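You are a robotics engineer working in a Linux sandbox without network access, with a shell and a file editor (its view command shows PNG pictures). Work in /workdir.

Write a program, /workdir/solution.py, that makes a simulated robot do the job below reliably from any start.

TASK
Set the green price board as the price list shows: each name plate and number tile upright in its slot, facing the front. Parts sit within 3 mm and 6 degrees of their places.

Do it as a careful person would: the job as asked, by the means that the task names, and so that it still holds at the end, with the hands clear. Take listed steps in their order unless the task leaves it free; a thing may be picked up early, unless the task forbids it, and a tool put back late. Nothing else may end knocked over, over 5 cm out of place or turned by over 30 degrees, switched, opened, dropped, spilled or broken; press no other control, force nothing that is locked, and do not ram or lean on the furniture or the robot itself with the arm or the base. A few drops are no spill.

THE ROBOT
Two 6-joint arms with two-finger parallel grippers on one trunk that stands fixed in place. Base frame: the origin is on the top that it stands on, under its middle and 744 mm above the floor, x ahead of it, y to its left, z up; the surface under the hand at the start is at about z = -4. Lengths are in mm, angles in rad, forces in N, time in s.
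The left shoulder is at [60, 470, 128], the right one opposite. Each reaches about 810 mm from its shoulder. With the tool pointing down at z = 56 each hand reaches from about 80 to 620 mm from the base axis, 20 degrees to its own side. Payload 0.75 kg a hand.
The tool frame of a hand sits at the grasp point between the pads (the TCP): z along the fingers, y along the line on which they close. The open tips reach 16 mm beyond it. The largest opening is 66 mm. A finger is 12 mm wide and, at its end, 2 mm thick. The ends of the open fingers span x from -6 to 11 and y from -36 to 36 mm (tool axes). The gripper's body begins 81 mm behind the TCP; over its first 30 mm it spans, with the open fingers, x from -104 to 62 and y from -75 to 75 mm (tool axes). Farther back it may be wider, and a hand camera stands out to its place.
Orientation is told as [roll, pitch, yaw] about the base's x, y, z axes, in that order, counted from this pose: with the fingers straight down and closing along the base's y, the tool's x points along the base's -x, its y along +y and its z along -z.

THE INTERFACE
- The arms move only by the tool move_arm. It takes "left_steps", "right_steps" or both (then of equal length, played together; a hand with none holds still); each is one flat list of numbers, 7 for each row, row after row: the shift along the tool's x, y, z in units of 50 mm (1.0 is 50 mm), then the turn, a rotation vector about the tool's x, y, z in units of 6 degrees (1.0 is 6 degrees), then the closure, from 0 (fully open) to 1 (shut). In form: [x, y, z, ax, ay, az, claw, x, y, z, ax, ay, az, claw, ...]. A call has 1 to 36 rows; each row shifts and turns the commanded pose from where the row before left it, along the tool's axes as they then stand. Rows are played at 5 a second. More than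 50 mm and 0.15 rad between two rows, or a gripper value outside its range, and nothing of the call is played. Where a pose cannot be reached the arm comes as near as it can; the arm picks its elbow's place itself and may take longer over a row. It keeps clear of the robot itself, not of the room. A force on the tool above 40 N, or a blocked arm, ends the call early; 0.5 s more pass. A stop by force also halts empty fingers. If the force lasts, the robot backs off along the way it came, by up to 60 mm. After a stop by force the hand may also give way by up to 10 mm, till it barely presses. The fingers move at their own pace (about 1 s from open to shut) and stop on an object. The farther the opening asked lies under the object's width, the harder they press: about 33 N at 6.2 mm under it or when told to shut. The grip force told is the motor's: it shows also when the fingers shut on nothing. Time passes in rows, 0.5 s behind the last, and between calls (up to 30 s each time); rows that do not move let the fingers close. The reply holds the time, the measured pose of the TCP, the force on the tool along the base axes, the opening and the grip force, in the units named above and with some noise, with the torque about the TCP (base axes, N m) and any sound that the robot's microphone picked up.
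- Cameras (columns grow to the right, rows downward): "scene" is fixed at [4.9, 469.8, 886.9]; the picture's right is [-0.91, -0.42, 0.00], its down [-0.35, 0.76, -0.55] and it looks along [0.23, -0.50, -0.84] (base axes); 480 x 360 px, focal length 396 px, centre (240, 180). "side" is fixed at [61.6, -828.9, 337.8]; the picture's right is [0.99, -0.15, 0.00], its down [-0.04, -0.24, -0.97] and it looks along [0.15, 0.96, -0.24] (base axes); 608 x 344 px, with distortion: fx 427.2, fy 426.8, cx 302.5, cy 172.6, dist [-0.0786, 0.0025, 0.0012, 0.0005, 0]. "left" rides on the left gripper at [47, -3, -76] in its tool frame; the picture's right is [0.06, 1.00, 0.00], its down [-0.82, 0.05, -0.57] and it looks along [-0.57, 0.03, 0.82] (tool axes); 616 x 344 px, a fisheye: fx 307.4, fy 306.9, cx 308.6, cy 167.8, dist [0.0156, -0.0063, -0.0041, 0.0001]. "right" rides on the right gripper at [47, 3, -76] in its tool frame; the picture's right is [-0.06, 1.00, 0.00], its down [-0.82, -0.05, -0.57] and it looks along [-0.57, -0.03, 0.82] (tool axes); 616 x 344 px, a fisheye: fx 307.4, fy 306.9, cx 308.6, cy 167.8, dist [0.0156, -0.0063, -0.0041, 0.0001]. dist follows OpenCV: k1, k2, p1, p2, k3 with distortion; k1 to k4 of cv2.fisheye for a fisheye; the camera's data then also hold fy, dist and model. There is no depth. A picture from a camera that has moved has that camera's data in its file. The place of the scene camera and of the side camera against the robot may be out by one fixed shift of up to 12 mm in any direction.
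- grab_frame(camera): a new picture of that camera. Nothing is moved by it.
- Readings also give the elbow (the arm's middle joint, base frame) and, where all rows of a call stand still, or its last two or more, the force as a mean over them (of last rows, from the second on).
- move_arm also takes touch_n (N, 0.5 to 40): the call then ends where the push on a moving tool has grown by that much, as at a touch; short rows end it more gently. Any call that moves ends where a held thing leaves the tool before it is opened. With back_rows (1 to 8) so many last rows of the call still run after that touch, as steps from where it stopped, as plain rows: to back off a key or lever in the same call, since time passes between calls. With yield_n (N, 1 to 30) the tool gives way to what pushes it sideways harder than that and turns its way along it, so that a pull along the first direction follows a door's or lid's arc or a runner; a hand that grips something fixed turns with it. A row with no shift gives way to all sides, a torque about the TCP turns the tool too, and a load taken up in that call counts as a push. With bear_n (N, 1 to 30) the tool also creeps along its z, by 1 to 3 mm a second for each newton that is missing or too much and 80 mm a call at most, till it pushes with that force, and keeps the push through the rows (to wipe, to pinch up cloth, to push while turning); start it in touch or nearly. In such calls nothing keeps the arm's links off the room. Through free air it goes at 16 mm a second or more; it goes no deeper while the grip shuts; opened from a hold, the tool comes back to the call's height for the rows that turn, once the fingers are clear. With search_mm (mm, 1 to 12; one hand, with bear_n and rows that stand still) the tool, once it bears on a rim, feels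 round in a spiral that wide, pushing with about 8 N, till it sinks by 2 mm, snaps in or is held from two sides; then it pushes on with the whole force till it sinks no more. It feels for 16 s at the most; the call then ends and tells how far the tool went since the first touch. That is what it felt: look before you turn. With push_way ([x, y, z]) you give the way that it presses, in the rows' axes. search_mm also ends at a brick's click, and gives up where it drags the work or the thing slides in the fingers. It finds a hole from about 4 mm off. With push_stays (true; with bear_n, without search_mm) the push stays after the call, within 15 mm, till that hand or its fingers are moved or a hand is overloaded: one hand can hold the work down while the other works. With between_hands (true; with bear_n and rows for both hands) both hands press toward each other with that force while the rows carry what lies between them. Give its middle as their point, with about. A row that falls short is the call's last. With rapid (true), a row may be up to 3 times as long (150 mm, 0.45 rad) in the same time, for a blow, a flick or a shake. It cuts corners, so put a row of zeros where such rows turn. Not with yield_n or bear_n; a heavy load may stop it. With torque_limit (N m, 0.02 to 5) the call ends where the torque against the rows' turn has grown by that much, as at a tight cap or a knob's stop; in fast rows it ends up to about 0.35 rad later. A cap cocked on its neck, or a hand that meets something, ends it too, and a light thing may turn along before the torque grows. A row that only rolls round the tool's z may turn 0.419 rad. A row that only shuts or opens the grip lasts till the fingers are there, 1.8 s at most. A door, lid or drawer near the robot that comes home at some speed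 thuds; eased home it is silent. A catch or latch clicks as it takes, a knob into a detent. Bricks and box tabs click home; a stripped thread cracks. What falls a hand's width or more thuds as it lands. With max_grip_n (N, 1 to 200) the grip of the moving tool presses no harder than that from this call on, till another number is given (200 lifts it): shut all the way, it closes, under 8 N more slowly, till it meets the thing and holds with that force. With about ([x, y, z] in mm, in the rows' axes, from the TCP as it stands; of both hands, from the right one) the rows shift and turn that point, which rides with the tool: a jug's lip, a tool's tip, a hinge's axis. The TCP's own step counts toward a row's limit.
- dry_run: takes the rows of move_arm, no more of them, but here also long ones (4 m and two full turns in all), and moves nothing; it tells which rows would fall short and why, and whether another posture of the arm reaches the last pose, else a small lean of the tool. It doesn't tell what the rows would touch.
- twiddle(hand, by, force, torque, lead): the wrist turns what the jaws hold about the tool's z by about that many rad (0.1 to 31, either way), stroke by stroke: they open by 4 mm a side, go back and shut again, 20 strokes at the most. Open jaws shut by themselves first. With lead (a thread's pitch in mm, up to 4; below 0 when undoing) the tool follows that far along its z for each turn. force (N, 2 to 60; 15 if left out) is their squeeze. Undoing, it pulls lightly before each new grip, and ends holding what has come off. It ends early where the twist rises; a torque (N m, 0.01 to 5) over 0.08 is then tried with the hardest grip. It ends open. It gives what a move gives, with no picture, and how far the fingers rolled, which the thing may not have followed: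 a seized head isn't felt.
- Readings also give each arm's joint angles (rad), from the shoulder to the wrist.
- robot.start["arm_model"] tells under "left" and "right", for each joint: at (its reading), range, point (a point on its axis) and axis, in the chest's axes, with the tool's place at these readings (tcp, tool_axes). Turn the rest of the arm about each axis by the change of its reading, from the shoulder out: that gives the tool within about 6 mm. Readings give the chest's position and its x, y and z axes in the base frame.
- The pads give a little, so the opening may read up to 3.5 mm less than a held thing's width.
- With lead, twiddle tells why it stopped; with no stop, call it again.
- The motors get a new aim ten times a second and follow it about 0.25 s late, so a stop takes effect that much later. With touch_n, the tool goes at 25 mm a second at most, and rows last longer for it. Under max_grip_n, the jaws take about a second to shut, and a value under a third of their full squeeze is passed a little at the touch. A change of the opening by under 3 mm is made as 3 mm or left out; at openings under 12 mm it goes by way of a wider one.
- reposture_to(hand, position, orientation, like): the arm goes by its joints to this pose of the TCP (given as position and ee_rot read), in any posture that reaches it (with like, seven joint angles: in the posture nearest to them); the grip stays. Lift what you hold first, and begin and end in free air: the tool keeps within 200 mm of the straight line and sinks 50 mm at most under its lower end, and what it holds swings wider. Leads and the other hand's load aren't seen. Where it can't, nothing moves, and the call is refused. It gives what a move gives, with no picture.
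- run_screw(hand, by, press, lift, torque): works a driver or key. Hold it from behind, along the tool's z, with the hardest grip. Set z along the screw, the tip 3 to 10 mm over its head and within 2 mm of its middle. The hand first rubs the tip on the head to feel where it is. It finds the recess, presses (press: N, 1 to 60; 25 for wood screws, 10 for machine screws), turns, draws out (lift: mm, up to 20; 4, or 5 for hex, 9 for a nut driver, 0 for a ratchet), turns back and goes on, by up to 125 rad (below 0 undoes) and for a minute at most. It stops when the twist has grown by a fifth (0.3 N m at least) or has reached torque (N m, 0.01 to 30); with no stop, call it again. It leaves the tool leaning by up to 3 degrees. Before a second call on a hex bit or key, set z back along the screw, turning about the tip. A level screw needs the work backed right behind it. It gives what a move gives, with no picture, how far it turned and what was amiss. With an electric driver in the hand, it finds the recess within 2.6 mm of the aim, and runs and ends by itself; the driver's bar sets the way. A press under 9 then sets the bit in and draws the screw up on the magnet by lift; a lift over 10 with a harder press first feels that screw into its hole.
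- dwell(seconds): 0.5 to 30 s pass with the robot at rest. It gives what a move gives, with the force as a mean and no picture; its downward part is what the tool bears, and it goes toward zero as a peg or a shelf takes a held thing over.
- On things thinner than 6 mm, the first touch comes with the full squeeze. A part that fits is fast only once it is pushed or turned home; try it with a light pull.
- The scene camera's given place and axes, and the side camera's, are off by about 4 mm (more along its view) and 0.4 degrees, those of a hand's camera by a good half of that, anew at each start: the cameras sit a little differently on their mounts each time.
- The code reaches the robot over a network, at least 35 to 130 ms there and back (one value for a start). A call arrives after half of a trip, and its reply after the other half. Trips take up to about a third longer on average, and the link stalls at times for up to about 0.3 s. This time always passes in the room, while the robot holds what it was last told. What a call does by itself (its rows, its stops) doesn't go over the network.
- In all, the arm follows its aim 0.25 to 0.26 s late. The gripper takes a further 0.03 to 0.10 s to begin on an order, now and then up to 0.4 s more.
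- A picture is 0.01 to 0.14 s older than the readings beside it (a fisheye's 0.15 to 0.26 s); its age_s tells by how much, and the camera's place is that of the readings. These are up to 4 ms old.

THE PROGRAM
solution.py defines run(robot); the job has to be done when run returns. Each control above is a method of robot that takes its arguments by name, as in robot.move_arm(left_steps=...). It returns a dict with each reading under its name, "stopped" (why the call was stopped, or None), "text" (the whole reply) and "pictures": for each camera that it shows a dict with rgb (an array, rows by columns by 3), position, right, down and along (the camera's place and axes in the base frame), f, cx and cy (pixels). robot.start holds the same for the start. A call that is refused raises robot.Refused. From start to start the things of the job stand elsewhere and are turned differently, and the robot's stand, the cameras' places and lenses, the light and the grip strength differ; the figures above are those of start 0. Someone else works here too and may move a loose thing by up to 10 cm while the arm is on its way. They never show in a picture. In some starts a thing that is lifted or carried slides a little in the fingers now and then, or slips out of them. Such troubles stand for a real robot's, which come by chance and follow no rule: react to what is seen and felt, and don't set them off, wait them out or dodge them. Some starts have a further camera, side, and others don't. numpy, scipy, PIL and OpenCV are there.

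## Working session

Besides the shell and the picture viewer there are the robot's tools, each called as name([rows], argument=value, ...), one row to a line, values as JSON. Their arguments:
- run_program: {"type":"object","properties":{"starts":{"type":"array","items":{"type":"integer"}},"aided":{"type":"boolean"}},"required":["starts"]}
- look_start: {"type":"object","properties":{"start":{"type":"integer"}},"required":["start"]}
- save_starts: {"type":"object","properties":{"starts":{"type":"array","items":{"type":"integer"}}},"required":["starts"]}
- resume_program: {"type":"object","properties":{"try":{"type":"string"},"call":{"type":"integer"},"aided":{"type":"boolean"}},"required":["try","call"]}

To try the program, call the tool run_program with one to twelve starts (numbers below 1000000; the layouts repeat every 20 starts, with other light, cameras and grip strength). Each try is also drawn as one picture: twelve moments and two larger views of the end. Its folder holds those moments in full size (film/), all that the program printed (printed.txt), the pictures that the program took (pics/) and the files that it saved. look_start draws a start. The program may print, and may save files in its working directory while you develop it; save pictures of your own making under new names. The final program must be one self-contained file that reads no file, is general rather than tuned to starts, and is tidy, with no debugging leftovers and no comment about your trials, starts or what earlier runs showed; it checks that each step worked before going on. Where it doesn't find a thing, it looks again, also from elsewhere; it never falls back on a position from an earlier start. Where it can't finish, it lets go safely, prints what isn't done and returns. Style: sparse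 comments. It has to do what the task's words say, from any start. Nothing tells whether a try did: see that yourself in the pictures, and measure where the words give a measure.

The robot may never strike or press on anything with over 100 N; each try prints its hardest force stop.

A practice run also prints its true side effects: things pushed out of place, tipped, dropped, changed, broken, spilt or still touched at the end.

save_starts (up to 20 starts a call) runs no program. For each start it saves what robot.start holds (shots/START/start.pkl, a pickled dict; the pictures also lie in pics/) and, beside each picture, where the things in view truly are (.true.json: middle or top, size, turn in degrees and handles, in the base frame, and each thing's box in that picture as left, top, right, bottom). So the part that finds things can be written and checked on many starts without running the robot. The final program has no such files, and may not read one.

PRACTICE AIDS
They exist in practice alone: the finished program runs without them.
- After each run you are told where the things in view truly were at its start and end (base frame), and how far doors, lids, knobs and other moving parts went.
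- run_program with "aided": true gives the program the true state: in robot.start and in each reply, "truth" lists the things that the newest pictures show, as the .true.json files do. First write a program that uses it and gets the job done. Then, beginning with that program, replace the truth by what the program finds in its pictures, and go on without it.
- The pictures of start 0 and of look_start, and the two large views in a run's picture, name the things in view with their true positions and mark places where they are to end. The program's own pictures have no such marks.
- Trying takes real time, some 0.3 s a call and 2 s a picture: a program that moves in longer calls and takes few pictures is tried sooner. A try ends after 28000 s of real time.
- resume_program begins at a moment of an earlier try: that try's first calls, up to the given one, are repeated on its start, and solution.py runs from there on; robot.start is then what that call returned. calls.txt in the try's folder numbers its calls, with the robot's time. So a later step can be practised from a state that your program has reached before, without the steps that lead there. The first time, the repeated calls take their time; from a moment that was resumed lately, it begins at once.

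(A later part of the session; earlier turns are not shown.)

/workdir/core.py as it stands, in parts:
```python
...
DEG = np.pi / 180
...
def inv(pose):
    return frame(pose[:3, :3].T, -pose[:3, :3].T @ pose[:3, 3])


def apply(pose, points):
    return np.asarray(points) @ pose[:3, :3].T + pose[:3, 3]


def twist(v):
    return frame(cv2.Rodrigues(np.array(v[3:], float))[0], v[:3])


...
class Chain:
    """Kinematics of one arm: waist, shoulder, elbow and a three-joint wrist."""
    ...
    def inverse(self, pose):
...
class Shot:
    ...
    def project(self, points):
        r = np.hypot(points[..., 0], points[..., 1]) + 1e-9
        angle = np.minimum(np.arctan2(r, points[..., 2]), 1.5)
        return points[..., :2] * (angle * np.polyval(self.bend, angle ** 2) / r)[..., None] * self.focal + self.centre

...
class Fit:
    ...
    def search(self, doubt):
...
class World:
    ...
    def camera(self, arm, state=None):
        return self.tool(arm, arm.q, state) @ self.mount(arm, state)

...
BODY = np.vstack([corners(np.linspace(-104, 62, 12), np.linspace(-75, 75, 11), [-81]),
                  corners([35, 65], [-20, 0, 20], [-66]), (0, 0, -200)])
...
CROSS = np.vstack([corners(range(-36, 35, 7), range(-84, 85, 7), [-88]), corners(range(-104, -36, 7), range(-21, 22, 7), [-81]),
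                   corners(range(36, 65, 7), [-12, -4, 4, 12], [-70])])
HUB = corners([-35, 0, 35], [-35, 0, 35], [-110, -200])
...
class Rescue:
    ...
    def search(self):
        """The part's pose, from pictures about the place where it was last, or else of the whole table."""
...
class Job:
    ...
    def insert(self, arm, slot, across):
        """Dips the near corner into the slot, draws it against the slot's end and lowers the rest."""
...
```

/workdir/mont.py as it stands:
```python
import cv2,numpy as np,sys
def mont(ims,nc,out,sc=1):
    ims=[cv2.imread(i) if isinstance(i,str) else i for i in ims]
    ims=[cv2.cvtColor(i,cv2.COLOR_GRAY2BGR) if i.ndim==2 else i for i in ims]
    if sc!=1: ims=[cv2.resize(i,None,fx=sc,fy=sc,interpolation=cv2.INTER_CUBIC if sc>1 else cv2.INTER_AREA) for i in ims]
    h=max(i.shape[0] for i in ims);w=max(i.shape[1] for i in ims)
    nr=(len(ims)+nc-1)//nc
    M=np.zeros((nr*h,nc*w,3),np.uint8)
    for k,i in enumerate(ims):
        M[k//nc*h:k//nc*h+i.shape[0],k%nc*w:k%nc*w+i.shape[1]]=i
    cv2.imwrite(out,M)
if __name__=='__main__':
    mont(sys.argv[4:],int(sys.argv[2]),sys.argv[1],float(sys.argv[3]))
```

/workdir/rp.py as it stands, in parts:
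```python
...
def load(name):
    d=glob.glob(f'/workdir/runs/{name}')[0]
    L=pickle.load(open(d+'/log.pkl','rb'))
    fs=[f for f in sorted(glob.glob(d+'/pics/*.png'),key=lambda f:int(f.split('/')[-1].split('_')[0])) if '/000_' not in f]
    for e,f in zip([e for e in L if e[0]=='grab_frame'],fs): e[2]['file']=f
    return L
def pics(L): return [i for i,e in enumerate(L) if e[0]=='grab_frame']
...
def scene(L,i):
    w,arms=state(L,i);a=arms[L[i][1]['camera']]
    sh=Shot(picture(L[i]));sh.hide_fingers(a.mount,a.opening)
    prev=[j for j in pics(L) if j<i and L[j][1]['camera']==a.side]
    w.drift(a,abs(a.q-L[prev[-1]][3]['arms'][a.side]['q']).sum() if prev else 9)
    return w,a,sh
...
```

View /workdir/v/m.png

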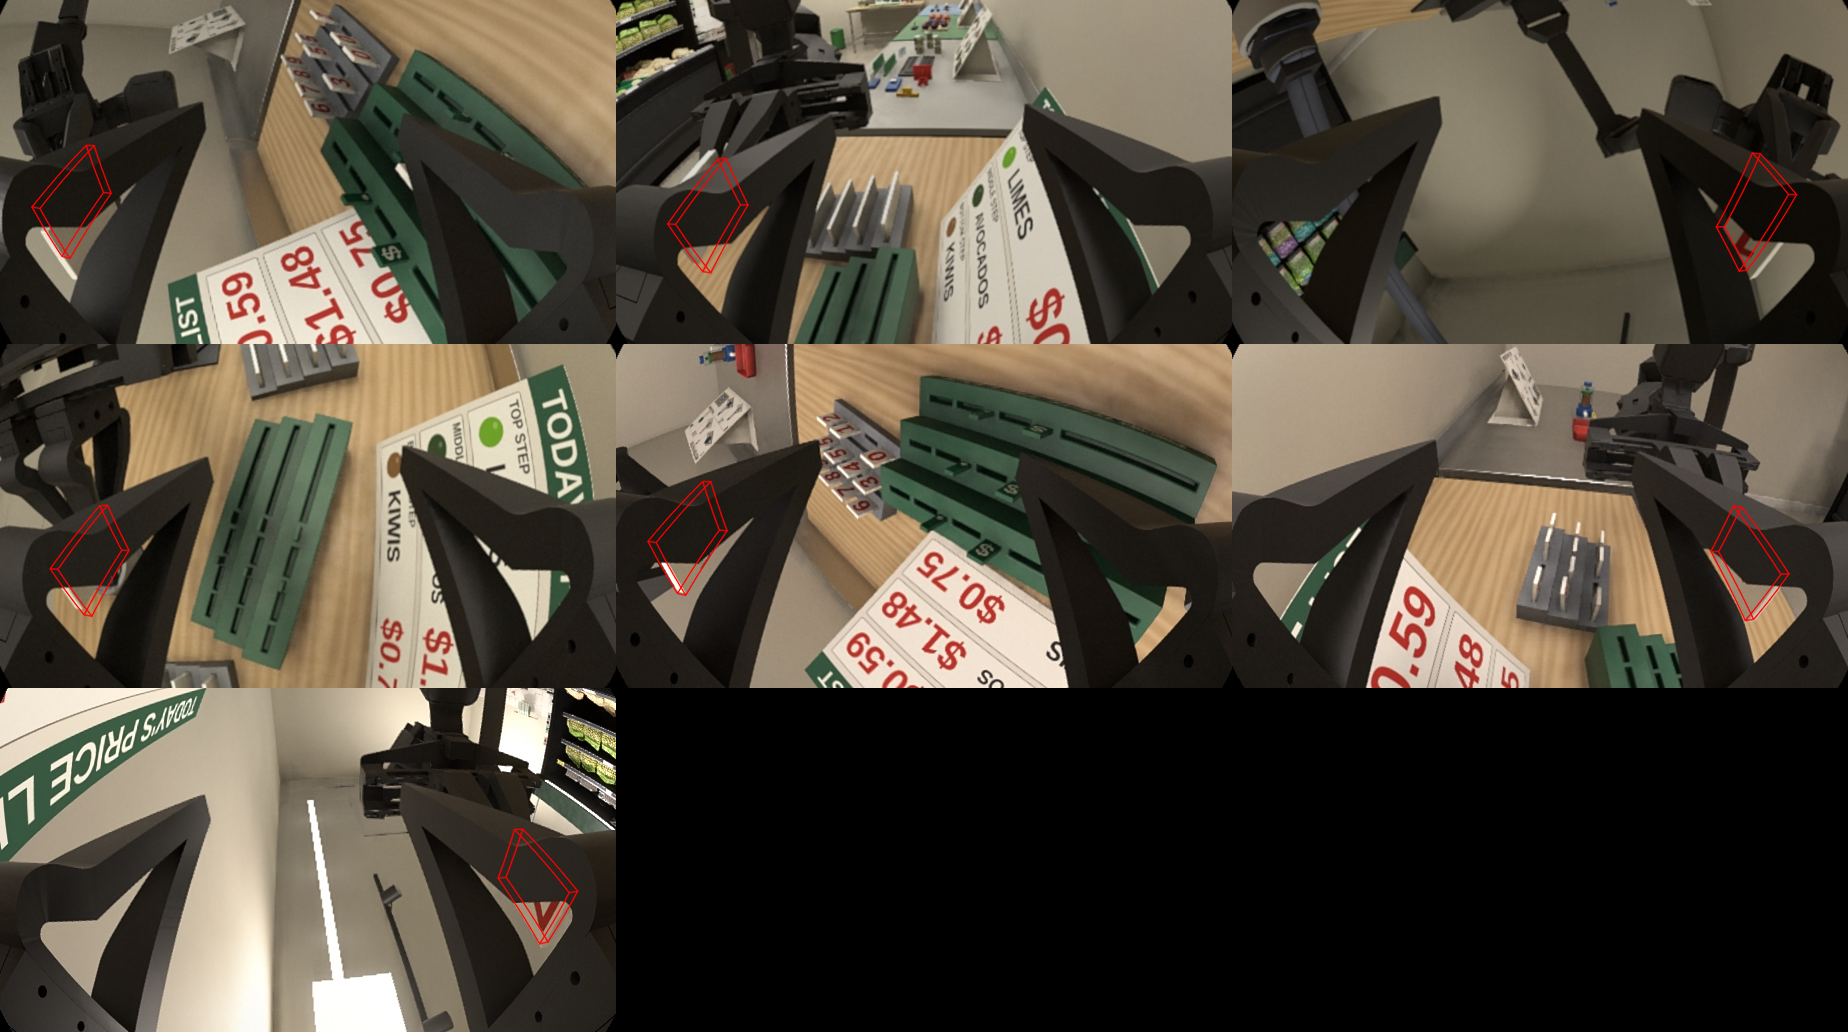

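```bash
cd /workdir && awk -F'[][]' '$2>=243 && $2<=266' runs/020_start43/notes.txt | cut -c1-260; echo; awk -F'[][]' '$2>=251 && $2<=284' runs/020_start40/notes.txt | grep -v track | cut -c1-330; cat pk.py; cat loc.py | head -60
```

```text
[243] glide left to [192.9 251.1 174.7] miss [-1.  -0.7  1.4] F[-2.   1.9 -2.1] o66.0
[244] R locate 14.1 [162.2 372.6  20.7] tilt 87 yaw -121 up[-0.   1.   0.1] true avocado name [-0.2 -2.6  0.3] tilt 90 yaw -121.0
[244] way_round R [ 0.  -7.6 -0.  -7.6] True
[244] picks R 10 left span 52.0 upright False pad [51.  0. 26.] z [ 0. -1.  0.] room 2
[245] dry_run ["left hand would fall short: row 5 (row 5: the arm would meet the robot's body; short by 12.0 mm and 0.0 rad; another posture of the arm reaches the last pose)"]
[246] dry_run ["left hand would fall short: row 5 (row 5: the arm would meet the robot's body; short by 9.0 mm and 0.0 rad; another posture of the arm reaches the last pose)"]
[247] dry_run ["left hand would fall short: row 2 (row 2: the arm would meet the robot's body; short by 17.0 mm and 0.0 rad; another posture of the arm reaches the last pose)"]
[248] dry_run ["left hand would fall short: row 5 (row 5: the arm would meet the robot's body; short by 4.0 mm and 0.0 rad; another posture of the arm reaches the last pose)"]
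[249] dry_run ["left hand would fall short: row 5 (row 5: the arm would meet the robot's body; short by 31.0 mm and 0.0 rad; another posture of the arm reaches the last pose)"]
[250] dry_run ["left hand would fall short: row 5 (row 5: the arm would meet the robot's body; short by 27.0 mm and 0.0 rad; another posture of the arm reaches the last pose)"]
[251] dry_run ["left hand would fall short: row 2, 3 (row 2: the arm would meet the robot's body; short by 35.0 mm and 0.0 rad; another posture of the arm reaches the last pose)"]
[252] dry_run ["left hand would fall short: row 5 (row 5: the arm would meet the robot's body; short by 21.0 mm and 0.0 rad; another posture of the arm reaches the last pose)"]
[253] dry_run ["left hand would fall short: row 2 (row 2: the arm would meet the robot's body; short by 26.0 mm and 0.0 rad; another posture of the arm reaches the last pose)"]
[254] dry_run ["left hand would fall short: row 2 (row 2: the arm would meet the robot's body; short by 22.0 mm and 0.0 rad; another posture of the arm reaches the last pose)"]
[255] dry_run ["left hand would fall short: row 4 (row 4: the arm would meet the robot's body; short by 6.0 mm and 0.0 rad; no clear posture reaches the last pose from here; it does with the tool turned by [-0.087, 0.244, -0.017] rad about the base axes)"]
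[256] dry_run ["left hand would fall short: row 2, 3 (row 2: the arm would meet the robot's body; short by 39.0 mm and 0.105 rad; no clear posture reaches the last pose from here)"]
[257] dry_run ["left hand would fall short: row 5, 6 (row 5: the arm would meet the robot's body; short by 27.0 mm and 0.401 rad; no clear posture reaches the last pose from here)"]
[258] dry_run ['every row is in reach: ']
[260] glide left to [139.1 292.9 109.5] miss [ 0.3  1.1 -0.9] F[-0.8  0.2  1. ] o66.0
[261] track left price board q0.82 s282 [261.1  46.9 -86.6] z0.2
[261] track left plate holder q0.90 s128 [ 239.4  347.1 -113.3] z0.2
[263] glide left to [139.1 292.9  29.5] miss [-0.   1.5 -0.6] F[-0.1  0.8  1.7] o0.0
[264] glide left to [152.4 343.1  29.5] miss [-0.1  5.4 -2.7] F[-2.8 -6.6  1. ] o0.0
[265] glide left to [152.5 337.8 102.1] miss [-1.8 -1.3  1.2] F[-0.1  0.1 -3.4] o0.0
[265] nudge R
[266] glide left to [282.3 438.3 167.4] miss [ 0.9 -0.3  1.8] F[-2.4  0.3 -1.3] o65.4

[251] R locate 5.0 [238.7 305.6  20.1] tilt 75 yaw -97 up[ 0.  -1.   0.3] true avocado name [ 5.3 -0.6  1.9] tilt 75 yaw -97.0
[251] way_round R [ 4.3 -0.  -3.2  0. ] True
[251] picks R 0 
[252] dry_run ['every row is in reach: ']
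[253] glide left to [236.2 231.8 111.2] miss [-0.6  1.1 -1.5] F[0.3 0.2 1.3] o66.0
[256] glide left to [236.2 231.8  31.2] miss [-0.3  0.5 -1.3] F[ 0.7 -0.8  1.6] o0.0
[257] glide left to [238.7 283.7  31.2] miss [-1.3  1.6 -1.5] F[ 2.2 -1.7 -0.7] o0.0
[258] glide left to [240.1 282.1 102.7] miss [ 0.7 -0.8  0.3] F[ 0.6  0.3 -2.6] o0.0
[258] nudge R
[260] glide left to [337.7 399.6 162.5] miss [-0.7 -0.   0.5] F[-2.5  0.6 -1.1] o65.7
[262] glide left to [218.5 430.3 126.9] miss [-0.9  0.4 -0.7] F[0.8 0.1 1.5] o65.7
[264] glide left to [154.9 322.5 126.9] miss [ 1.1 -0.8  0.2] F[-1.5  1.8 -0.9] o65.7
[266] glide left to [239.7 232.9 162.5] miss [ 0.9 -1.4  1.5] F[-1.9  2.1 -1.9] o65.7
[267] R locate 3.0 [146.9 370.2  -0.1] tilt 83 yaw 38 up[-0.  -1.   0.1] true avocado name [ 4.1 -0.2 -2.9] tilt 90 yaw -142.0
[269] glide left to [265.6 337.5 153.4] miss [-1.7 -0.5 -2.2] F[ 2.4 -2.2  1.2] o65.7
[271] glide left to [270.  369.3 153.4] miss [-1.2  0.1 -1.2] F[ 3.5 -2.4  0.2] o65.7
[274] glide left to [146.  281.7 100. ] miss [-0.  -0.1  0.7] F[ 0.3 -1.   1.7] o65.7
[276] glide left to [168.9 284.5 100. ] miss [ 1.8 -1.6  1.4] F[-1.5  3.  -1.4] o65.7
[277] R locate 8.9 [146.7 370.1  -2.5] tilt 88 yaw -142 up[-0.  1.  0.] true avocado name [ 4.3 -0.1 -0.5] tilt 90 yaw -142.0
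[277] way_round R [ 5.3  0.  -4.9 -0. ] False
[277] picks R 7 left span 52.0 upright False pad [-24.4  -1.5  26. ] z [ 0.5  0.9 -0. ] room 2
[278] dry_run ["left hand would fall short: row 6, 7, 8 (row 6: the arm would meet the robot's body; short by 8.0 mm and 0.384 rad; no clear posture reaches the last pose from here)"]
[279] dry_run ["left hand would fall short: row 6, 7, 8 (row 6: the arm would meet the robot's body; short by 6.0 mm and 0.297 rad; no clear posture reaches the last pose from here)"]
[280] dry_run ["left hand would fall short: row 5, 6 (row 5: the arm would meet the robot's body; short by 65.0 mm and 0.0 rad; no clear posture reaches the last pose from here; it does with the tool turned by [0.209, 0.157, 0.07] rad about the base axes)"]
[281] dry_run ["left hand would fall short: row 5, 6 (row 5: the arm would meet the robot's body; short by 50.0 mm and 0.0 rad; no clear posture reaches the last pose from here; it does with the tool turned by [0.192, 0.14, 0.122] rad about the base axes)"]
[282] dry_run ["left hand would fall short: row 5, 6 (row 5: the arm would meet the robot's body; short by 66.0 mm and 0.0 rad; no clear posture reaches the last pose from here; it does with the tool turned by [0.209, 0.157, 0.07] rad about the base axes)"]
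[283] dry_run ["left hand would fall short: row 2, 3 (row 2: the arm would meet the robot's body; short by 55.0 mm and 0.0 rad; no clear posture reaches the last pose from here; it does with the tool turned by [0.192, 0.14, 0.122] rad about the base axes)"]
[284] dry_run ["left hand would fall short: row 2, 3 (row 2: the arm would meet the robot's body; short by 30.0 mm and 0.0 rad; no clear posture reaches the last pose from here; it does with the tool turned by [0.0, 0.227, 0.14] rad about the base axes)"]
[284] attempt TROUBLE advance [4] a fallen part cannot be gripped
from loc import *
import os
D=[d for run in RUNS for d in drops(run)]
C=pickle.load(open('strays.pkl','rb')) if os.path.exists('strays.pkl') else {}
for k,(run,L,ii,wd,spot,t) in enumerate(D):
    if k not in C:
        w,T=traces(L,ii);C[k]=locate(w,T,Part(wd),spot,130)[0];pickle.dump(C,open('strays.pkl','wb'))
    P=C[k];P=max((P@h for h in HALF_TURNS),key=lambda p:p[2,2]+.01*p[0,1])
    r=R();r.start=L[0][2];job=Job(r);w,arms=state(L,ii[-1]);job.world=w;job.arms=list(arms.values());job.slots=[s for th in w.things for s in th.slots+th.rests]
    re=Rescue(job,Part(wd),w.board.slots[4 if wd>50 else 6]);re.clues[0]=1;t0=time.time()
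    rel=Relief(w);pk=re.picks(P,rel);o=f'{k} {wd:.0f} up{P[2,:3].round(1)} n{len(pk)}'
    if pk:
        arm,grip,span,up,poses=pk[0];o+=f' {arm.side} span{span} {up} pad{apply(grip,PAD).round()} z{grip[:3,2].round(1)} room{rel.room([poses[1]@shift(z=-4)],span+7)}'
        for _ in range(3):
            if up: break
            arm.hold,arm.opening=inv(grip),span;tk=[a for a in job.arms if a is not arm][0]
            tree=cKDTree(apply(grip,hand_shell(span+10)));o+=' d%.0f'%max(tree.query(apply(g,hand_shell(22)))[0].min() for g in upright_grips(re.part))
            for grip,up in re.takeovers(arm,tk):
                m=re.meeting(arm,tk,grip)
                if m: break
            else: o+=' NO MEETING';break
            o+=f' > {tk.side} z{grip[:3,2].round(1)} down{(m[0]@grip)[2,2]:.1f}';arm,span=tk,6
    else:
        class Done(Exception): pass
        def rc(arm,path): raise Done(f' nudge {arm.side} {path[0][:3,3].round()} by {(path[1]-path[0])[:3,3].round()} z{path[0][:3,2]} room{rel.room([shift(z=4)@q for q in path],0)}')
        job.reaches=rc
        try: re.nudge(P,rel)
        except (Done,Trouble) as e: o+=str(e)
    print(o,f'{time.time()-t0:.0f}s')
from dr import *
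import time
def wire(im,sh,view,wd,off=(0,0),sc=1):
    c=corners([-wd/2,wd/2],[-3,3],[0,52])
    for i in range(8):
        for b in(1,2,4):
            if not i&b:
                uv=sh.project(apply(view,np.linspace(c[i],c[i|b],8)))
                cv2.polylines(im,[np.round(((uv-off+.5)*sc-.5)*8).astype(np.int32)],False,(255,0,255),1,cv2.LINE_AA,3)
def panel(tr,P,wd,c):
    u=np.round(tr.shot.project(apply(inv(tr.camera),c)));off=u-[99.5,84.5]
    a=cv2.getRectSubPix(tr.shot.rgb[...,::-1].astype(np.uint8),(200,170),tuple(map(float,u)))
    b=cv2.getRectSubPix((128+45*tr.odds).astype(np.uint8),(200,170),tuple(map(float,u)))
    wire(a,tr.shot,inv(tr.camera)@P,wd,off);return [a,b]
def traces(L,ii):
    T=[]
    for i in ii:
        w,a,sh=scene(L,i)
        for th in w.things: w.track(a,sh,th);th.found=True
        T.append(Trace(w,a,sh))
    return w,T
if __name__=='__main__':
    D=[d for run in RUNS for d in drops(run)];ims=[]
    for k in map(int,sys.argv[1:]) if sys.argv[1:] else range(len(D)):
        run,L,ii,wd,spot,t=D[k];t0=time.time()
        w,T=traces(L,ii);t1=time.time()
        P,s=locate(w,T,Part(wd),spot,130);c=apply(P,[0,0,26])
        G=tpose(truth(L,ii[-1])['price board'])@inv(w.pose(w.board))
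        print(k,run[-2:],wd,f's{s:.1f}',t and (apply(G,c)-t['centre']).round(1),round(np.degrees(np.arccos(abs(P[2,2])))),t and t['tilt'],t and round((np.degrees(np.arctan2(*(G@P)[1::-1,0]))-t['yaw']+90)%180-90),f'{t1-t0:.0f}+{time.time()-t1:.0f}s')
        for tr in T: ims+=panel(tr,P,wd,np.array(t['centre']) if t else spot)
    mont(ims[:56],8,'v/m.png')
```

```bash
cd /workdir && cat > /tmp/a.py <<'E'
import sys;sys.path.insert(0,'/workdir')
from rp import *
ims=[]
for r,ii in [('020_start40',(247,249,251)),('020_start43',(230,242,274)),('020_start44',(58,62,94))]:
    L=load(r);P=pics(L)
    for i in ii:
        i=min(P,key=lambda j:abs(j-i));ims.append(cv2.imread(L[i][2]['file']))
mont(ims,3,'/workdir/v/m.png',1)
E
python3 /tmp/a.py; awk -F'[][]' '$2>=71 && $2<=80' runs/020_start44/notes.txt | cut -c1-200
```

```text
[71] track right price board q0.97 s660 [280.7  61.6 -75.6] z-8.4
[71] track right tile holder q0.85 s174 [ 329.1 -247.5 -104. ] z-8.4
[71] R locate 12.2 [ 390.8 -103.3   -5.4] tilt 88 yaw -68 up[-0.  1.  0.] true number eight [ 0.2  1.3 -0.6] tilt 90 yaw -69.0
[71] way_round R [ 0.  -6.2 -0.  -6.2] True
[71] picks R 0 
[72] dry_run ['every row is in reach: ']
[73] glide right to [ 404.3 -133.    83.9] miss [ 1.   0.3 -1.4] F[0.1 0.9 2.1] o65.5
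[74] track right price board q0.82 s132 [280.5  61.6 -75.7] z-8.3
[74] track right tile holder q0.89 s266 [ 329.  -247.4 -104. ] z-8.3
[76] glide right to [ 404.3 -133.     3.9] miss [-2.1 -0.6 -2.7] F[ 1.1 -1.2 13.2] o0.0
[77] glide right to [ 391.9 -121.5    3.9] miss [-5.7  1.3 -2.9] F[4.1 1.9 1.4] o0.0
[78] glide right to [ 397.5 -122.8   76.8] miss [ 3.2 -2.1  2.8] F[-0.8 -1.  -2.9] o0.0
[78] nudge R
[80] glide right to [ 433.6 -179.1  180.9] miss [ 1.3  1.2 -0.2] F[4.6 3.8 1.4] o66.1
```

View /workdir/v/m.png

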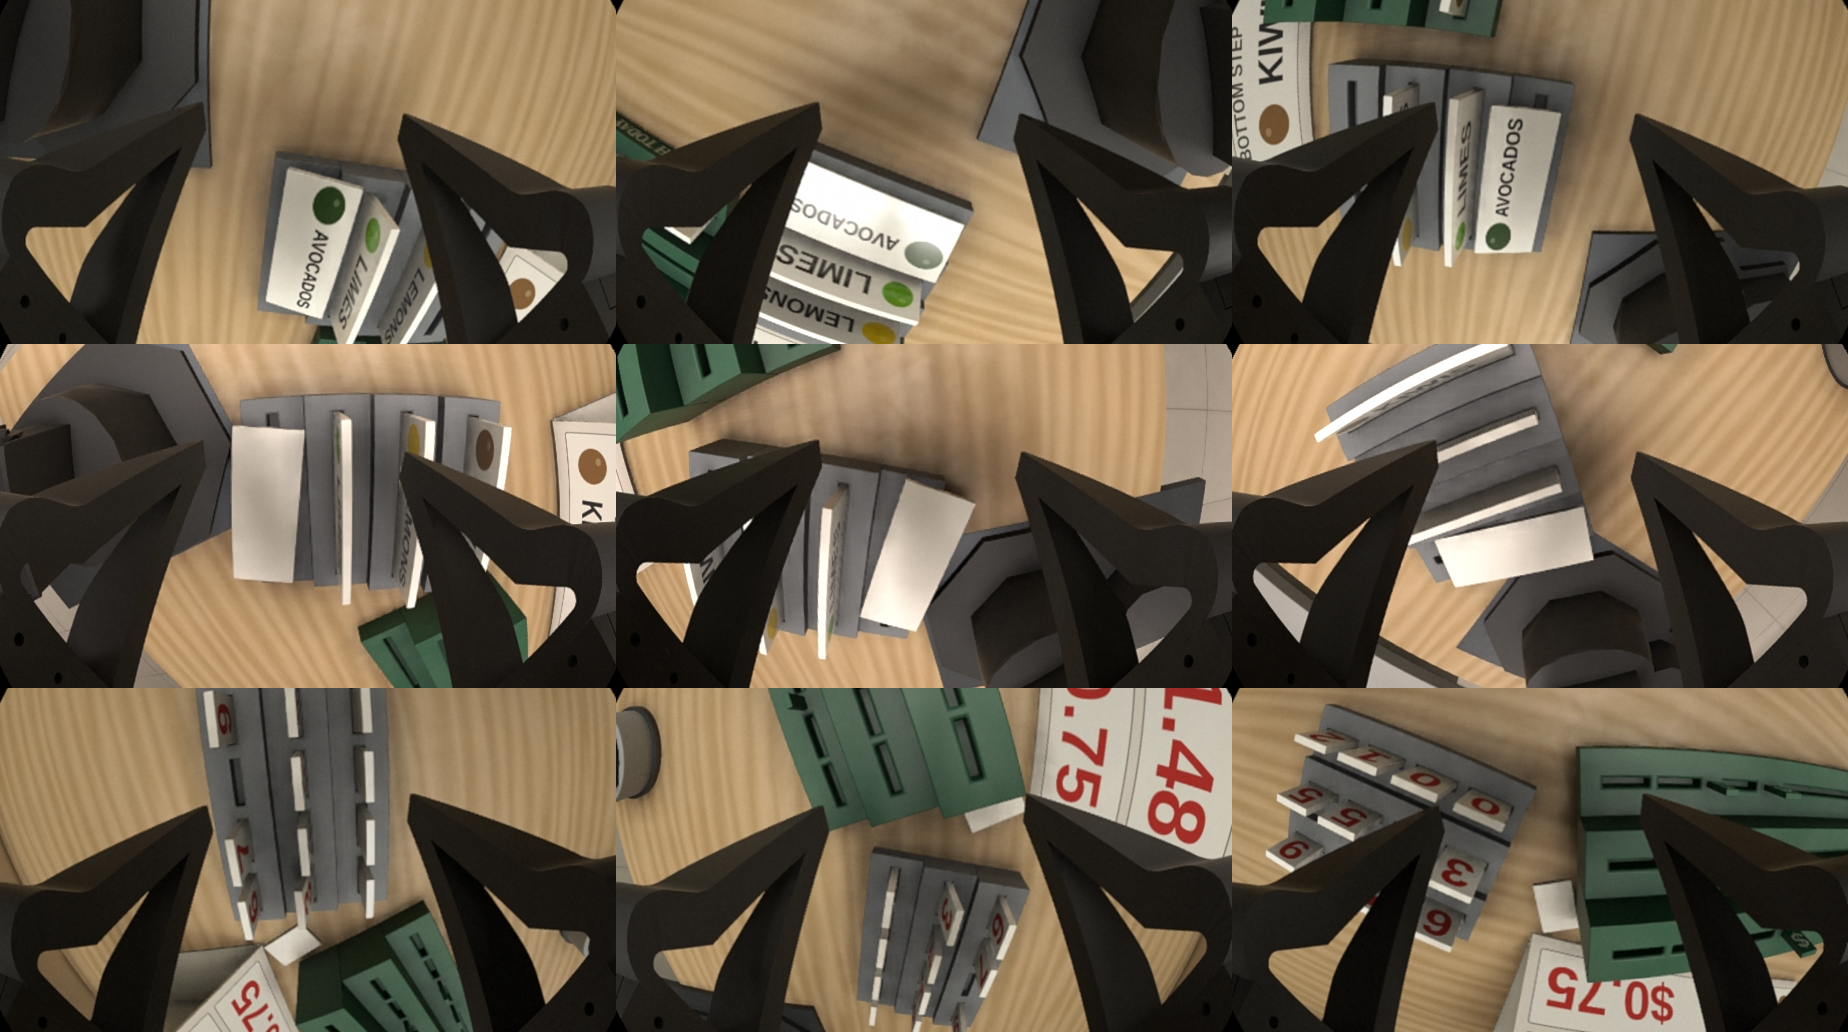

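```bash
cd /workdir && cat > /tmp/a.py <<'E'
import sys;sys.path.insert(0,'/workdir')
from rp import *
ims=[]
L=load('020_start41');P=[i for i in pics(L) if 197<i<246];print(P)
for i in P:
    w,a,sh=scene(L,i);v=inv(w.camera(a));u=sh.project(apply(v,[0,0,30]))
    if 0<u[0]<616 and -20<u[1]<344:
        im=cv2.imread(L[i][2]['file'])
        for z in(w.level,55):
            t=np.linspace(0,2*np.pi,40);cv2.polylines(im,[np.round(sh.project(apply(v,np.c_[55*np.cos(t),55*np.sin(t),z+0*t]))).astype(np.int32)],False,(0,0,255))
        ims.append(im)
mont(ims[:6],3,'/workdir/v/m.png',1)
E
python3 /tmp/a.py
```

```text
[199, 201, 203, 205, 208, 210, 212, 214, 216, 218, 221, 223, 225, 227, 229, 231, 242]
```

View /workdir/v/m.png

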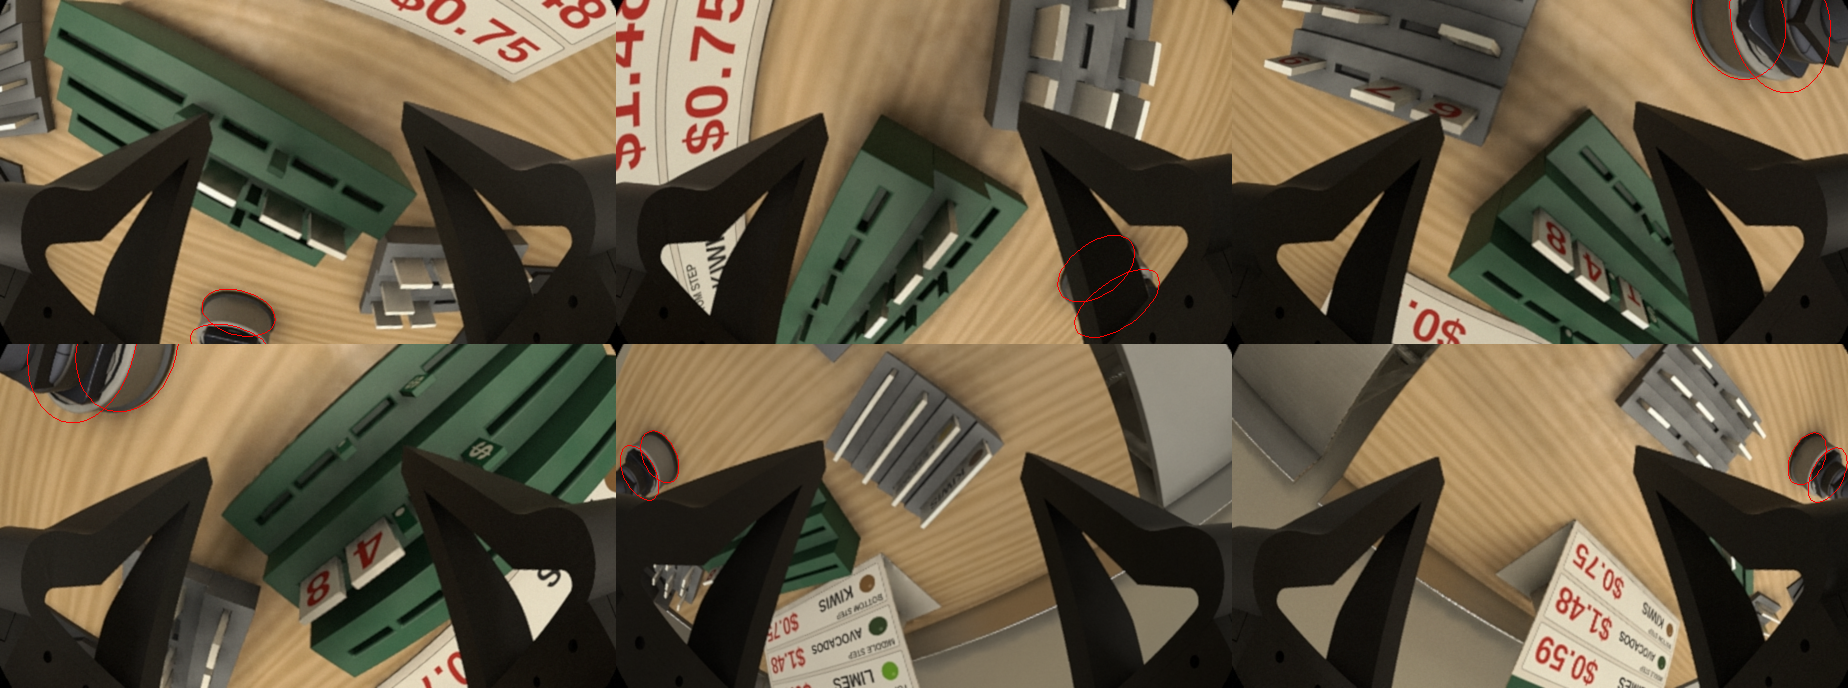

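```bash
cd /workdir && cat > /tmp/a.py <<'E'
import sys,re;sys.path.insert(0,'/workdir')
from rp import *
rows=[]
for d in sorted(glob.glob('/workdir/runs/0[12]*_start*')):
    try: L=pickle.load(open(d+'/log.pkl','rb'))
    except Exception: continue
    for e in L:
        if e[0]!='dry_run' or not e[3]: continue
        k=list(e[1])[0];side=k.split('_')[0];P=e[3]['arms'][side]['aim'].copy()
        ch=Chain(L[0][2]['arm_model'][side],np.array(L[0][2]['chest position']))
        txt=' '.join(e[2]);m=re.search(r'fall short: row ([\d, ]+) \(row \d+: ([^;]*)',txt)
        bad=[int(x) for x in m[1].split(',')] if m else []
        for n,r in enumerate(np.reshape(e[1][k],(-1,7)),1):
            P=P@twist(np.r_[r[:3]*50,r[3:6]*6*DEG]);q=ch.inverse(P)
            pts=apply(P,np.vstack([CROSS,CROSS-[0,0,40],HUB]));dd=np.linalg.norm(pts[:,:2]-ch.shoulder[:2],axis=1)
            if n in bad and (n!=bad[0] or 'body' not in m[2]): continue
            rows.append((dd.min(),n in bad,pts[dd.argmin(),2],np.linalg.norm(P[:2,3]-ch.shoulder[:2]),P[2,3],np.linalg.norm(apply(P,BODY)[:,:2]-ch.shoulder[:2],axis=1).min(),*q))
rows=np.array(sorted(rows));print(len(rows),rows[:,1].sum())
np.set_printoptions(precision=1)
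print(rows[rows[:,1]==1][:40]);print(rows[rows[:,1]==0][:25])
E
python3 /tmp/a.py
```

```text
3489 0.0
[]
[[ 47.7   0.  278.  159.  108.2  69.7   0.7  -1.    2.7   0.    1.    0. ]
 [ 49.5   0.  281.  161.1 111.3  71.7   0.7  -1.    2.7   0.    1.    0. ]
 [ 55.5   0.  209.  141.2 114.9  63.5   1.1  -0.9   2.6  -0.    1.2   0. ]
 [ 57.3   0.  190.4 145.6  62.5  66.4   1.4  -0.6   2.7   0.    1.    1.3]
 [ 58.6   0.  137.9 143.7  50.5  67.6   0.3  -0.6   2.7  -0.    1.   -1.6]
 [ 58.7   0.  217.6 143.5 130.3  67.6   0.3  -0.7   2.5  -0.    1.4  -1.6]
 [ 60.3   0.  139.6 144.1  51.4  69.4   0.5  -0.6   2.7   0.    1.   -1.6]
 [ 60.4   0.  173.1 144.6  45.3  69.6   0.5  -0.5   2.7  -0.    1.   -1.6]
 [ 60.4   0.  173.2 144.7  45.3  69.6   0.5  -0.5   2.7  -0.    1.   -1.6]
 [ 60.9   0.  252.4 145.  124.5  70.    0.5  -0.7   2.5  -0.    1.3  -1.6]
 [ 61.    0.  252.5 145.  124.6  70.1   0.5  -0.7   2.5  -0.    1.3  -1.6]
 [ 61.3   0.  208.1 147.1 113.4  67.    0.4  -0.9   2.6   0.    1.2  -0.2]
 [ 61.4   0.  219.4 145.2 131.2  70.4   0.5  -0.7   2.5   0.    1.4  -1.6]
 [ 62.    0.  187.9 150.9  99.6  70.9   1.6  -0.6   2.6   0.    1.2   1.8]
 [ 65.9   0.  159.6 144.4  64.3  62.9   1.6  -0.5   2.6  -0.2   1.2  -0.9]
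 [ 65.9   0.   99.6 144.5   4.4  63.    1.5  -0.2   2.7  -0.3   0.8  -0.8]
 [ 66.1   0.  100.6 144.4   4.9  63.7   1.5  -0.2   2.7  -0.3   0.8  -0.8]
 [ 66.1   0.  160.3 144.4  64.6  63.8   1.5  -0.5   2.6  -0.2   1.2  -0.9]
 [ 66.2   0.  100.7 144.4   5.   63.5   1.5  -0.2   2.7  -0.2   0.9  -0.8]
 [ 66.2   0.  160.4 144.4  64.6  63.6   1.5  -0.5   2.6  -0.2   1.2  -0.9]
 [ 66.5   0.  160.8 144.5  64.8  64.    1.5  -0.5   2.6  -0.2   1.2  -0.9]
 [ 66.5   0.  101.1 144.6   5.1  64.    1.5  -0.2   2.7  -0.2   0.9  -0.8]
 [ 67.    0.  160.1 144.8  64.3  63.9   1.6  -0.5   2.6  -0.2   1.2  -0.9]
 [ 67.1   0.  100.1 145.    4.3  64.1   1.6  -0.2   2.7  -0.3   0.8  -0.8]
 [ 67.6   0.  161.1 144.7  64.4  65.    1.5  -0.4   2.6  -0.2   1.2  -0.9]]
```

```bash
cd /workdir && sed -i "s/txt=' '.join(e\[2\])/txt=e[2]['text']/" /tmp/a.py && python3 /tmp/a.py
```

```text
3215 99.0
[[ 57.3   1.  190.4 145.6  62.5  66.4   1.4  -0.6   2.7   0.    1.    1.3]
 [ 58.6   1.  137.9 143.7  50.5  67.6   0.3  -0.6   2.7  -0.    1.   -1.6]
 [ 60.3   1.  139.6 144.1  51.4  69.4   0.5  -0.6   2.7   0.    1.   -1.6]
 [ 60.4   1.  173.1 144.6  45.3  69.6   0.5  -0.5   2.7  -0.    1.   -1.6]
 [ 60.4   1.  173.2 144.7  45.3  69.6   0.5  -0.5   2.7  -0.    1.   -1.6]
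 [ 65.9   1.   99.6 144.5   4.4  63.    1.5  -0.2   2.7  -0.3   0.8  -0.8]
 [ 66.1   1.  100.6 144.4   4.9  63.7   1.5  -0.2   2.7  -0.3   0.8  -0.8]
 [ 66.2   1.  100.7 144.4   5.   63.5   1.5  -0.2   2.7  -0.2   0.9  -0.8]
 [ 66.5   1.  101.1 144.6   5.1  64.    1.5  -0.2   2.7  -0.2   0.9  -0.8]
 [ 67.1   1.  100.1 145.    4.3  64.1   1.6  -0.2   2.7  -0.3   0.8  -0.8]
 [ 67.6   1.  101.3 144.8   4.6  65.1   1.5  -0.2   2.7  -0.2   0.9  -0.8]
 [ 67.7   1.   98.9 145.6   3.6  63.6   1.6  -0.2   2.7  -0.3   0.8  -0.8]
 [ 67.8   1.   99.8 145.4   4.1  64.2   1.6  -0.2   2.7  -0.2   0.8  -0.8]
 [ 68.    1.   99.9 145.5   4.2  64.1   1.6  -0.2   2.7  -0.2   0.8  -0.8]
 [ 68.2   1.  122.1 155.   29.7  71.5   1.   -0.4   2.7   0.    0.9   2. ]
 [ 68.3   1.  100.3 145.6   4.3  64.6   1.6  -0.2   2.7  -0.2   0.8  -0.8]
 [ 68.8   1.  181.9  99.1  91.9  66.2   0.4  -0.5   2.6  -0.    1.5   0.1]
 [ 68.9   1.   99.3 146.    3.5  64.7   1.6  -0.2   2.7  -0.2   0.8  -0.8]
 [ 69.4   1.  100.5 145.9   3.8  65.7   1.6  -0.2   2.7  -0.2   0.9  -0.8]
 [ 69.9   1.  102.2 141.    8.7  59.6   0.1  -0.1   2.7   0.4   1.   -2.7]
 [ 70.    1.  122.1 156.   29.6  71.6   1.   -0.4   2.7   0.    0.9  -1.2]
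 [ 70.1   1.   99.5 146.7   3.5  65.2   1.6  -0.2   2.7  -0.2   0.8  -0.8]
 [ 70.3   1.  102.2 141.2   8.7  59.7   0.1  -0.1   2.7   0.4   1.   -2.7]
 [ 70.5   1.  102.5 141.1   8.7  60.    0.1  -0.1   2.7   0.4   1.   -2.7]
 [ 70.9   1.  103.2 141.3   8.7  61.1   0.1  -0.1   2.7   0.4   1.   -2.6]
 [ 71.5   1.  122.1 157.4  29.6  71.9   1.   -0.4   2.7   0.    0.9  -1.2]
 [ 71.8   1.  122.1 158.6  29.6  71.9   1.   -0.4   2.7   0.    0.9   2. ]
 [ 73.1   1.  122.1 158.9  29.6  72.4   1.   -0.4   2.7   0.    0.9  -1.1]
 [ 73.5   1.  122.  160.1  29.6  72.    1.1  -0.4   2.7   0.    0.9   2. ]
 [ 75.2   1.  122.  161.6  29.5  72.3   1.1  -0.4   2.7   0.    0.9   2. ]
 [ 76.2   1.  133.4 145.4  30.9  83.6   0.2  -0.3   2.6   0.1   1.   -1.4]
 [ 76.2   1.   96.  142.6   3.8  65.7   0.1  -0.1   2.7   0.4   1.    0.4]
 [ 76.7   1.  181.1 110.3  91.7  70.3   0.7  -0.5   2.5   0.1   1.4   0.2]
 [ 77.1   1.   98.2 142.8   4.5  67.3   0.1  -0.1   2.7   0.4   1.    0.5]
 [ 77.5   1.  122.  162.7  29.5  74.2   1.1  -0.4   2.7   0.    0.9  -1.1]
 [ 77.7   1.  104.8 140.8   6.8  63.9   1.7  -0.1   2.6  -0.4   1.    2.6]
 [ 77.8   1.  104.7 140.7   6.9  63.3   1.7  -0.1   2.6  -0.4   1.    2.6]
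 [ 78.    1.  103.7 141.3   6.3  63.2   1.7  -0.1   2.6  -0.4   1.    2.6]
 [ 78.2   1.  105.2 141.1   7.   64.3   1.7  -0.1   2.6  -0.4   1.    2.6]
 [ 79.1   1.  104.3 141.5   6.4  64.4   1.7  -0.1   2.6  -0.4   1.    2.6]]
[[ 47.7   0.  278.  159.  108.2  69.7   0.7  -1.    2.7   0.    1.    0. ]
 [ 49.5   0.  281.  161.1 111.3  71.7   0.7  -1.    2.7   0.    1.    0. ]
 [ 55.5   0.  209.  141.2 114.9  63.5   1.1  -0.9   2.6  -0.    1.2   0. ]
 [ 58.7   0.  217.6 143.5 130.3  67.6   0.3  -0.7   2.5  -0.    1.4  -1.6]
 [ 60.9   0.  252.4 145.  124.5  70.    0.5  -0.7   2.5  -0.    1.3  -1.6]
 [ 61.    0.  252.5 145.  124.6  70.1   0.5  -0.7   2.5  -0.    1.3  -1.6]
 [ 61.3   0.  208.1 147.1 113.4  67.    0.4  -0.9   2.6   0.    1.2  -0.2]
 [ 61.4   0.  219.4 145.2 131.2  70.4   0.5  -0.7   2.5   0.    1.4  -1.6]
 [ 62.    0.  187.9 150.9  99.6  70.9   1.6  -0.6   2.6   0.    1.2   1.8]
 [ 67.7   0.  257.3 160.5 130.3  72.5   0.8  -0.6   2.5  -0.    1.3   2. ]
 [ 67.8   0.  177.5 160.6  50.6  73.1   0.8  -0.5   2.7  -0.    1.    2. ]
 [ 68.6   0.  208.5 157.5 119.3  76.2   0.9  -0.6   2.5   0.    1.3   1.2]
 [ 69.3   0.  208.9 158.  119.5  76.8   0.9  -0.6   2.5   0.    1.3   1.2]
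 [ 70.6   0.  181.8 156.6  89.3  72.2   1.   -0.5   2.6   0.    1.2  -1.2]
 [ 72.1   0.  231.5 162.5 105.9  82.3   1.8  -0.6   2.5   0.    1.2   1.4]
 [ 72.2   0.  181.7 158.   89.3  72.5   1.   -0.5   2.5   0.    1.2  -1.2]
 [ 72.4   0.  191.6 159.3  99.2  75.8   1.   -0.6   2.5   0.    1.2   2. ]
 [ 72.5   0.  181.7 159.2  89.2  72.5   1.   -0.5   2.5   0.    1.2   2. ]
 [ 73.2   0.  172.7 165.5  45.4  74.2   0.9  -0.4   2.7   0.    0.9   2. ]
 [ 73.7   0.  252.  165.8 124.6  74.6   0.9  -0.6   2.5   0.    1.3   2. ]
 [ 73.8   0.  181.7 159.5  89.2  73.    1.   -0.5   2.5   0.    1.2  -1.1]
 [ 73.8   0.  139.5 164.8  51.3  74.2   0.9  -0.5   2.6   0.    1.    2. ]
 [ 74.    0.  256.7 138.2 146.7  73.1   0.4  -0.7   2.5  -0.    1.4   0.1]
 [ 74.1   0.  181.7 160.7  89.2  72.6   1.1  -0.5   2.5   0.    1.2   2. ]
 [ 74.2   0.  191.6 160.3  99.2  75.9   1.   -0.6   2.5   0.    1.2  -1.2]]
```

```bash
cd /workdir && sed -i '$d' /tmp/a.py && cat >> /tmp/a.py <<'E'
for lo,hi in((0,140),(140,185),(185,999)):
    r=rows[(rows[:,2]>=lo)&(rows[:,2]<hi)];b=[0,60,70,80,90,100,110,130,160,999]
    print(lo,hi,'bad',np.histogram(r[r[:,1]==1,0],b)[0],'ok',np.histogram(r[r[:,1]==0,0],b)[0])
print(rows[rows[:,1]==1][-8:])
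E
python3 /tmp/a.py
```

```text
3215 99.0
0 140 bad [ 1 15 21  8  5  2  0  0 23] ok [ 0  0  1  0  2  1  4  2 90]
140 185 bad [ 0  3  1  1  3  0  0  0 15] ok [  0   1  12  18  15  33  41  40 519]
185 999 bad [1 0 0 0 0 0 0 0 0] ok [   4    8   16   10   46   24   43   80 2106]
[[328.3   1.  158.7 450.8  97.  344.2   1.3   0.3   1.8   0.9   1.   -2. ]
 [328.4   1.  105.1 451.6  37.7 341.7   1.3   0.4   1.9   1.    1.   -2. ]
 [328.9   1.  151.2 451.3  89.5 344.8   1.3   0.3   1.8   0.9   1.   -2. ]
 [330.9   1.  141.6 451.2  54.8 343.8   1.4   0.3   1.8   0.6   0.9  -1.7]
 [331.8   1.  143.8 451.2  54.3 342.8   1.4   0.3   1.8   0.6   0.9  -1.7]
 [332.3   1.  147.5 450.8  53.5 340.4   1.4   0.3   1.8   0.6   0.9  -1.6]
 [332.5   1.  146.8 450.8  53.9 341.2   1.4   0.3   1.8   0.6   0.9  -1.6]
 [334.6   1.  146.1 452.6  53.7 344.    1.4   0.3   1.8   0.6   0.9  -1.7]]
```

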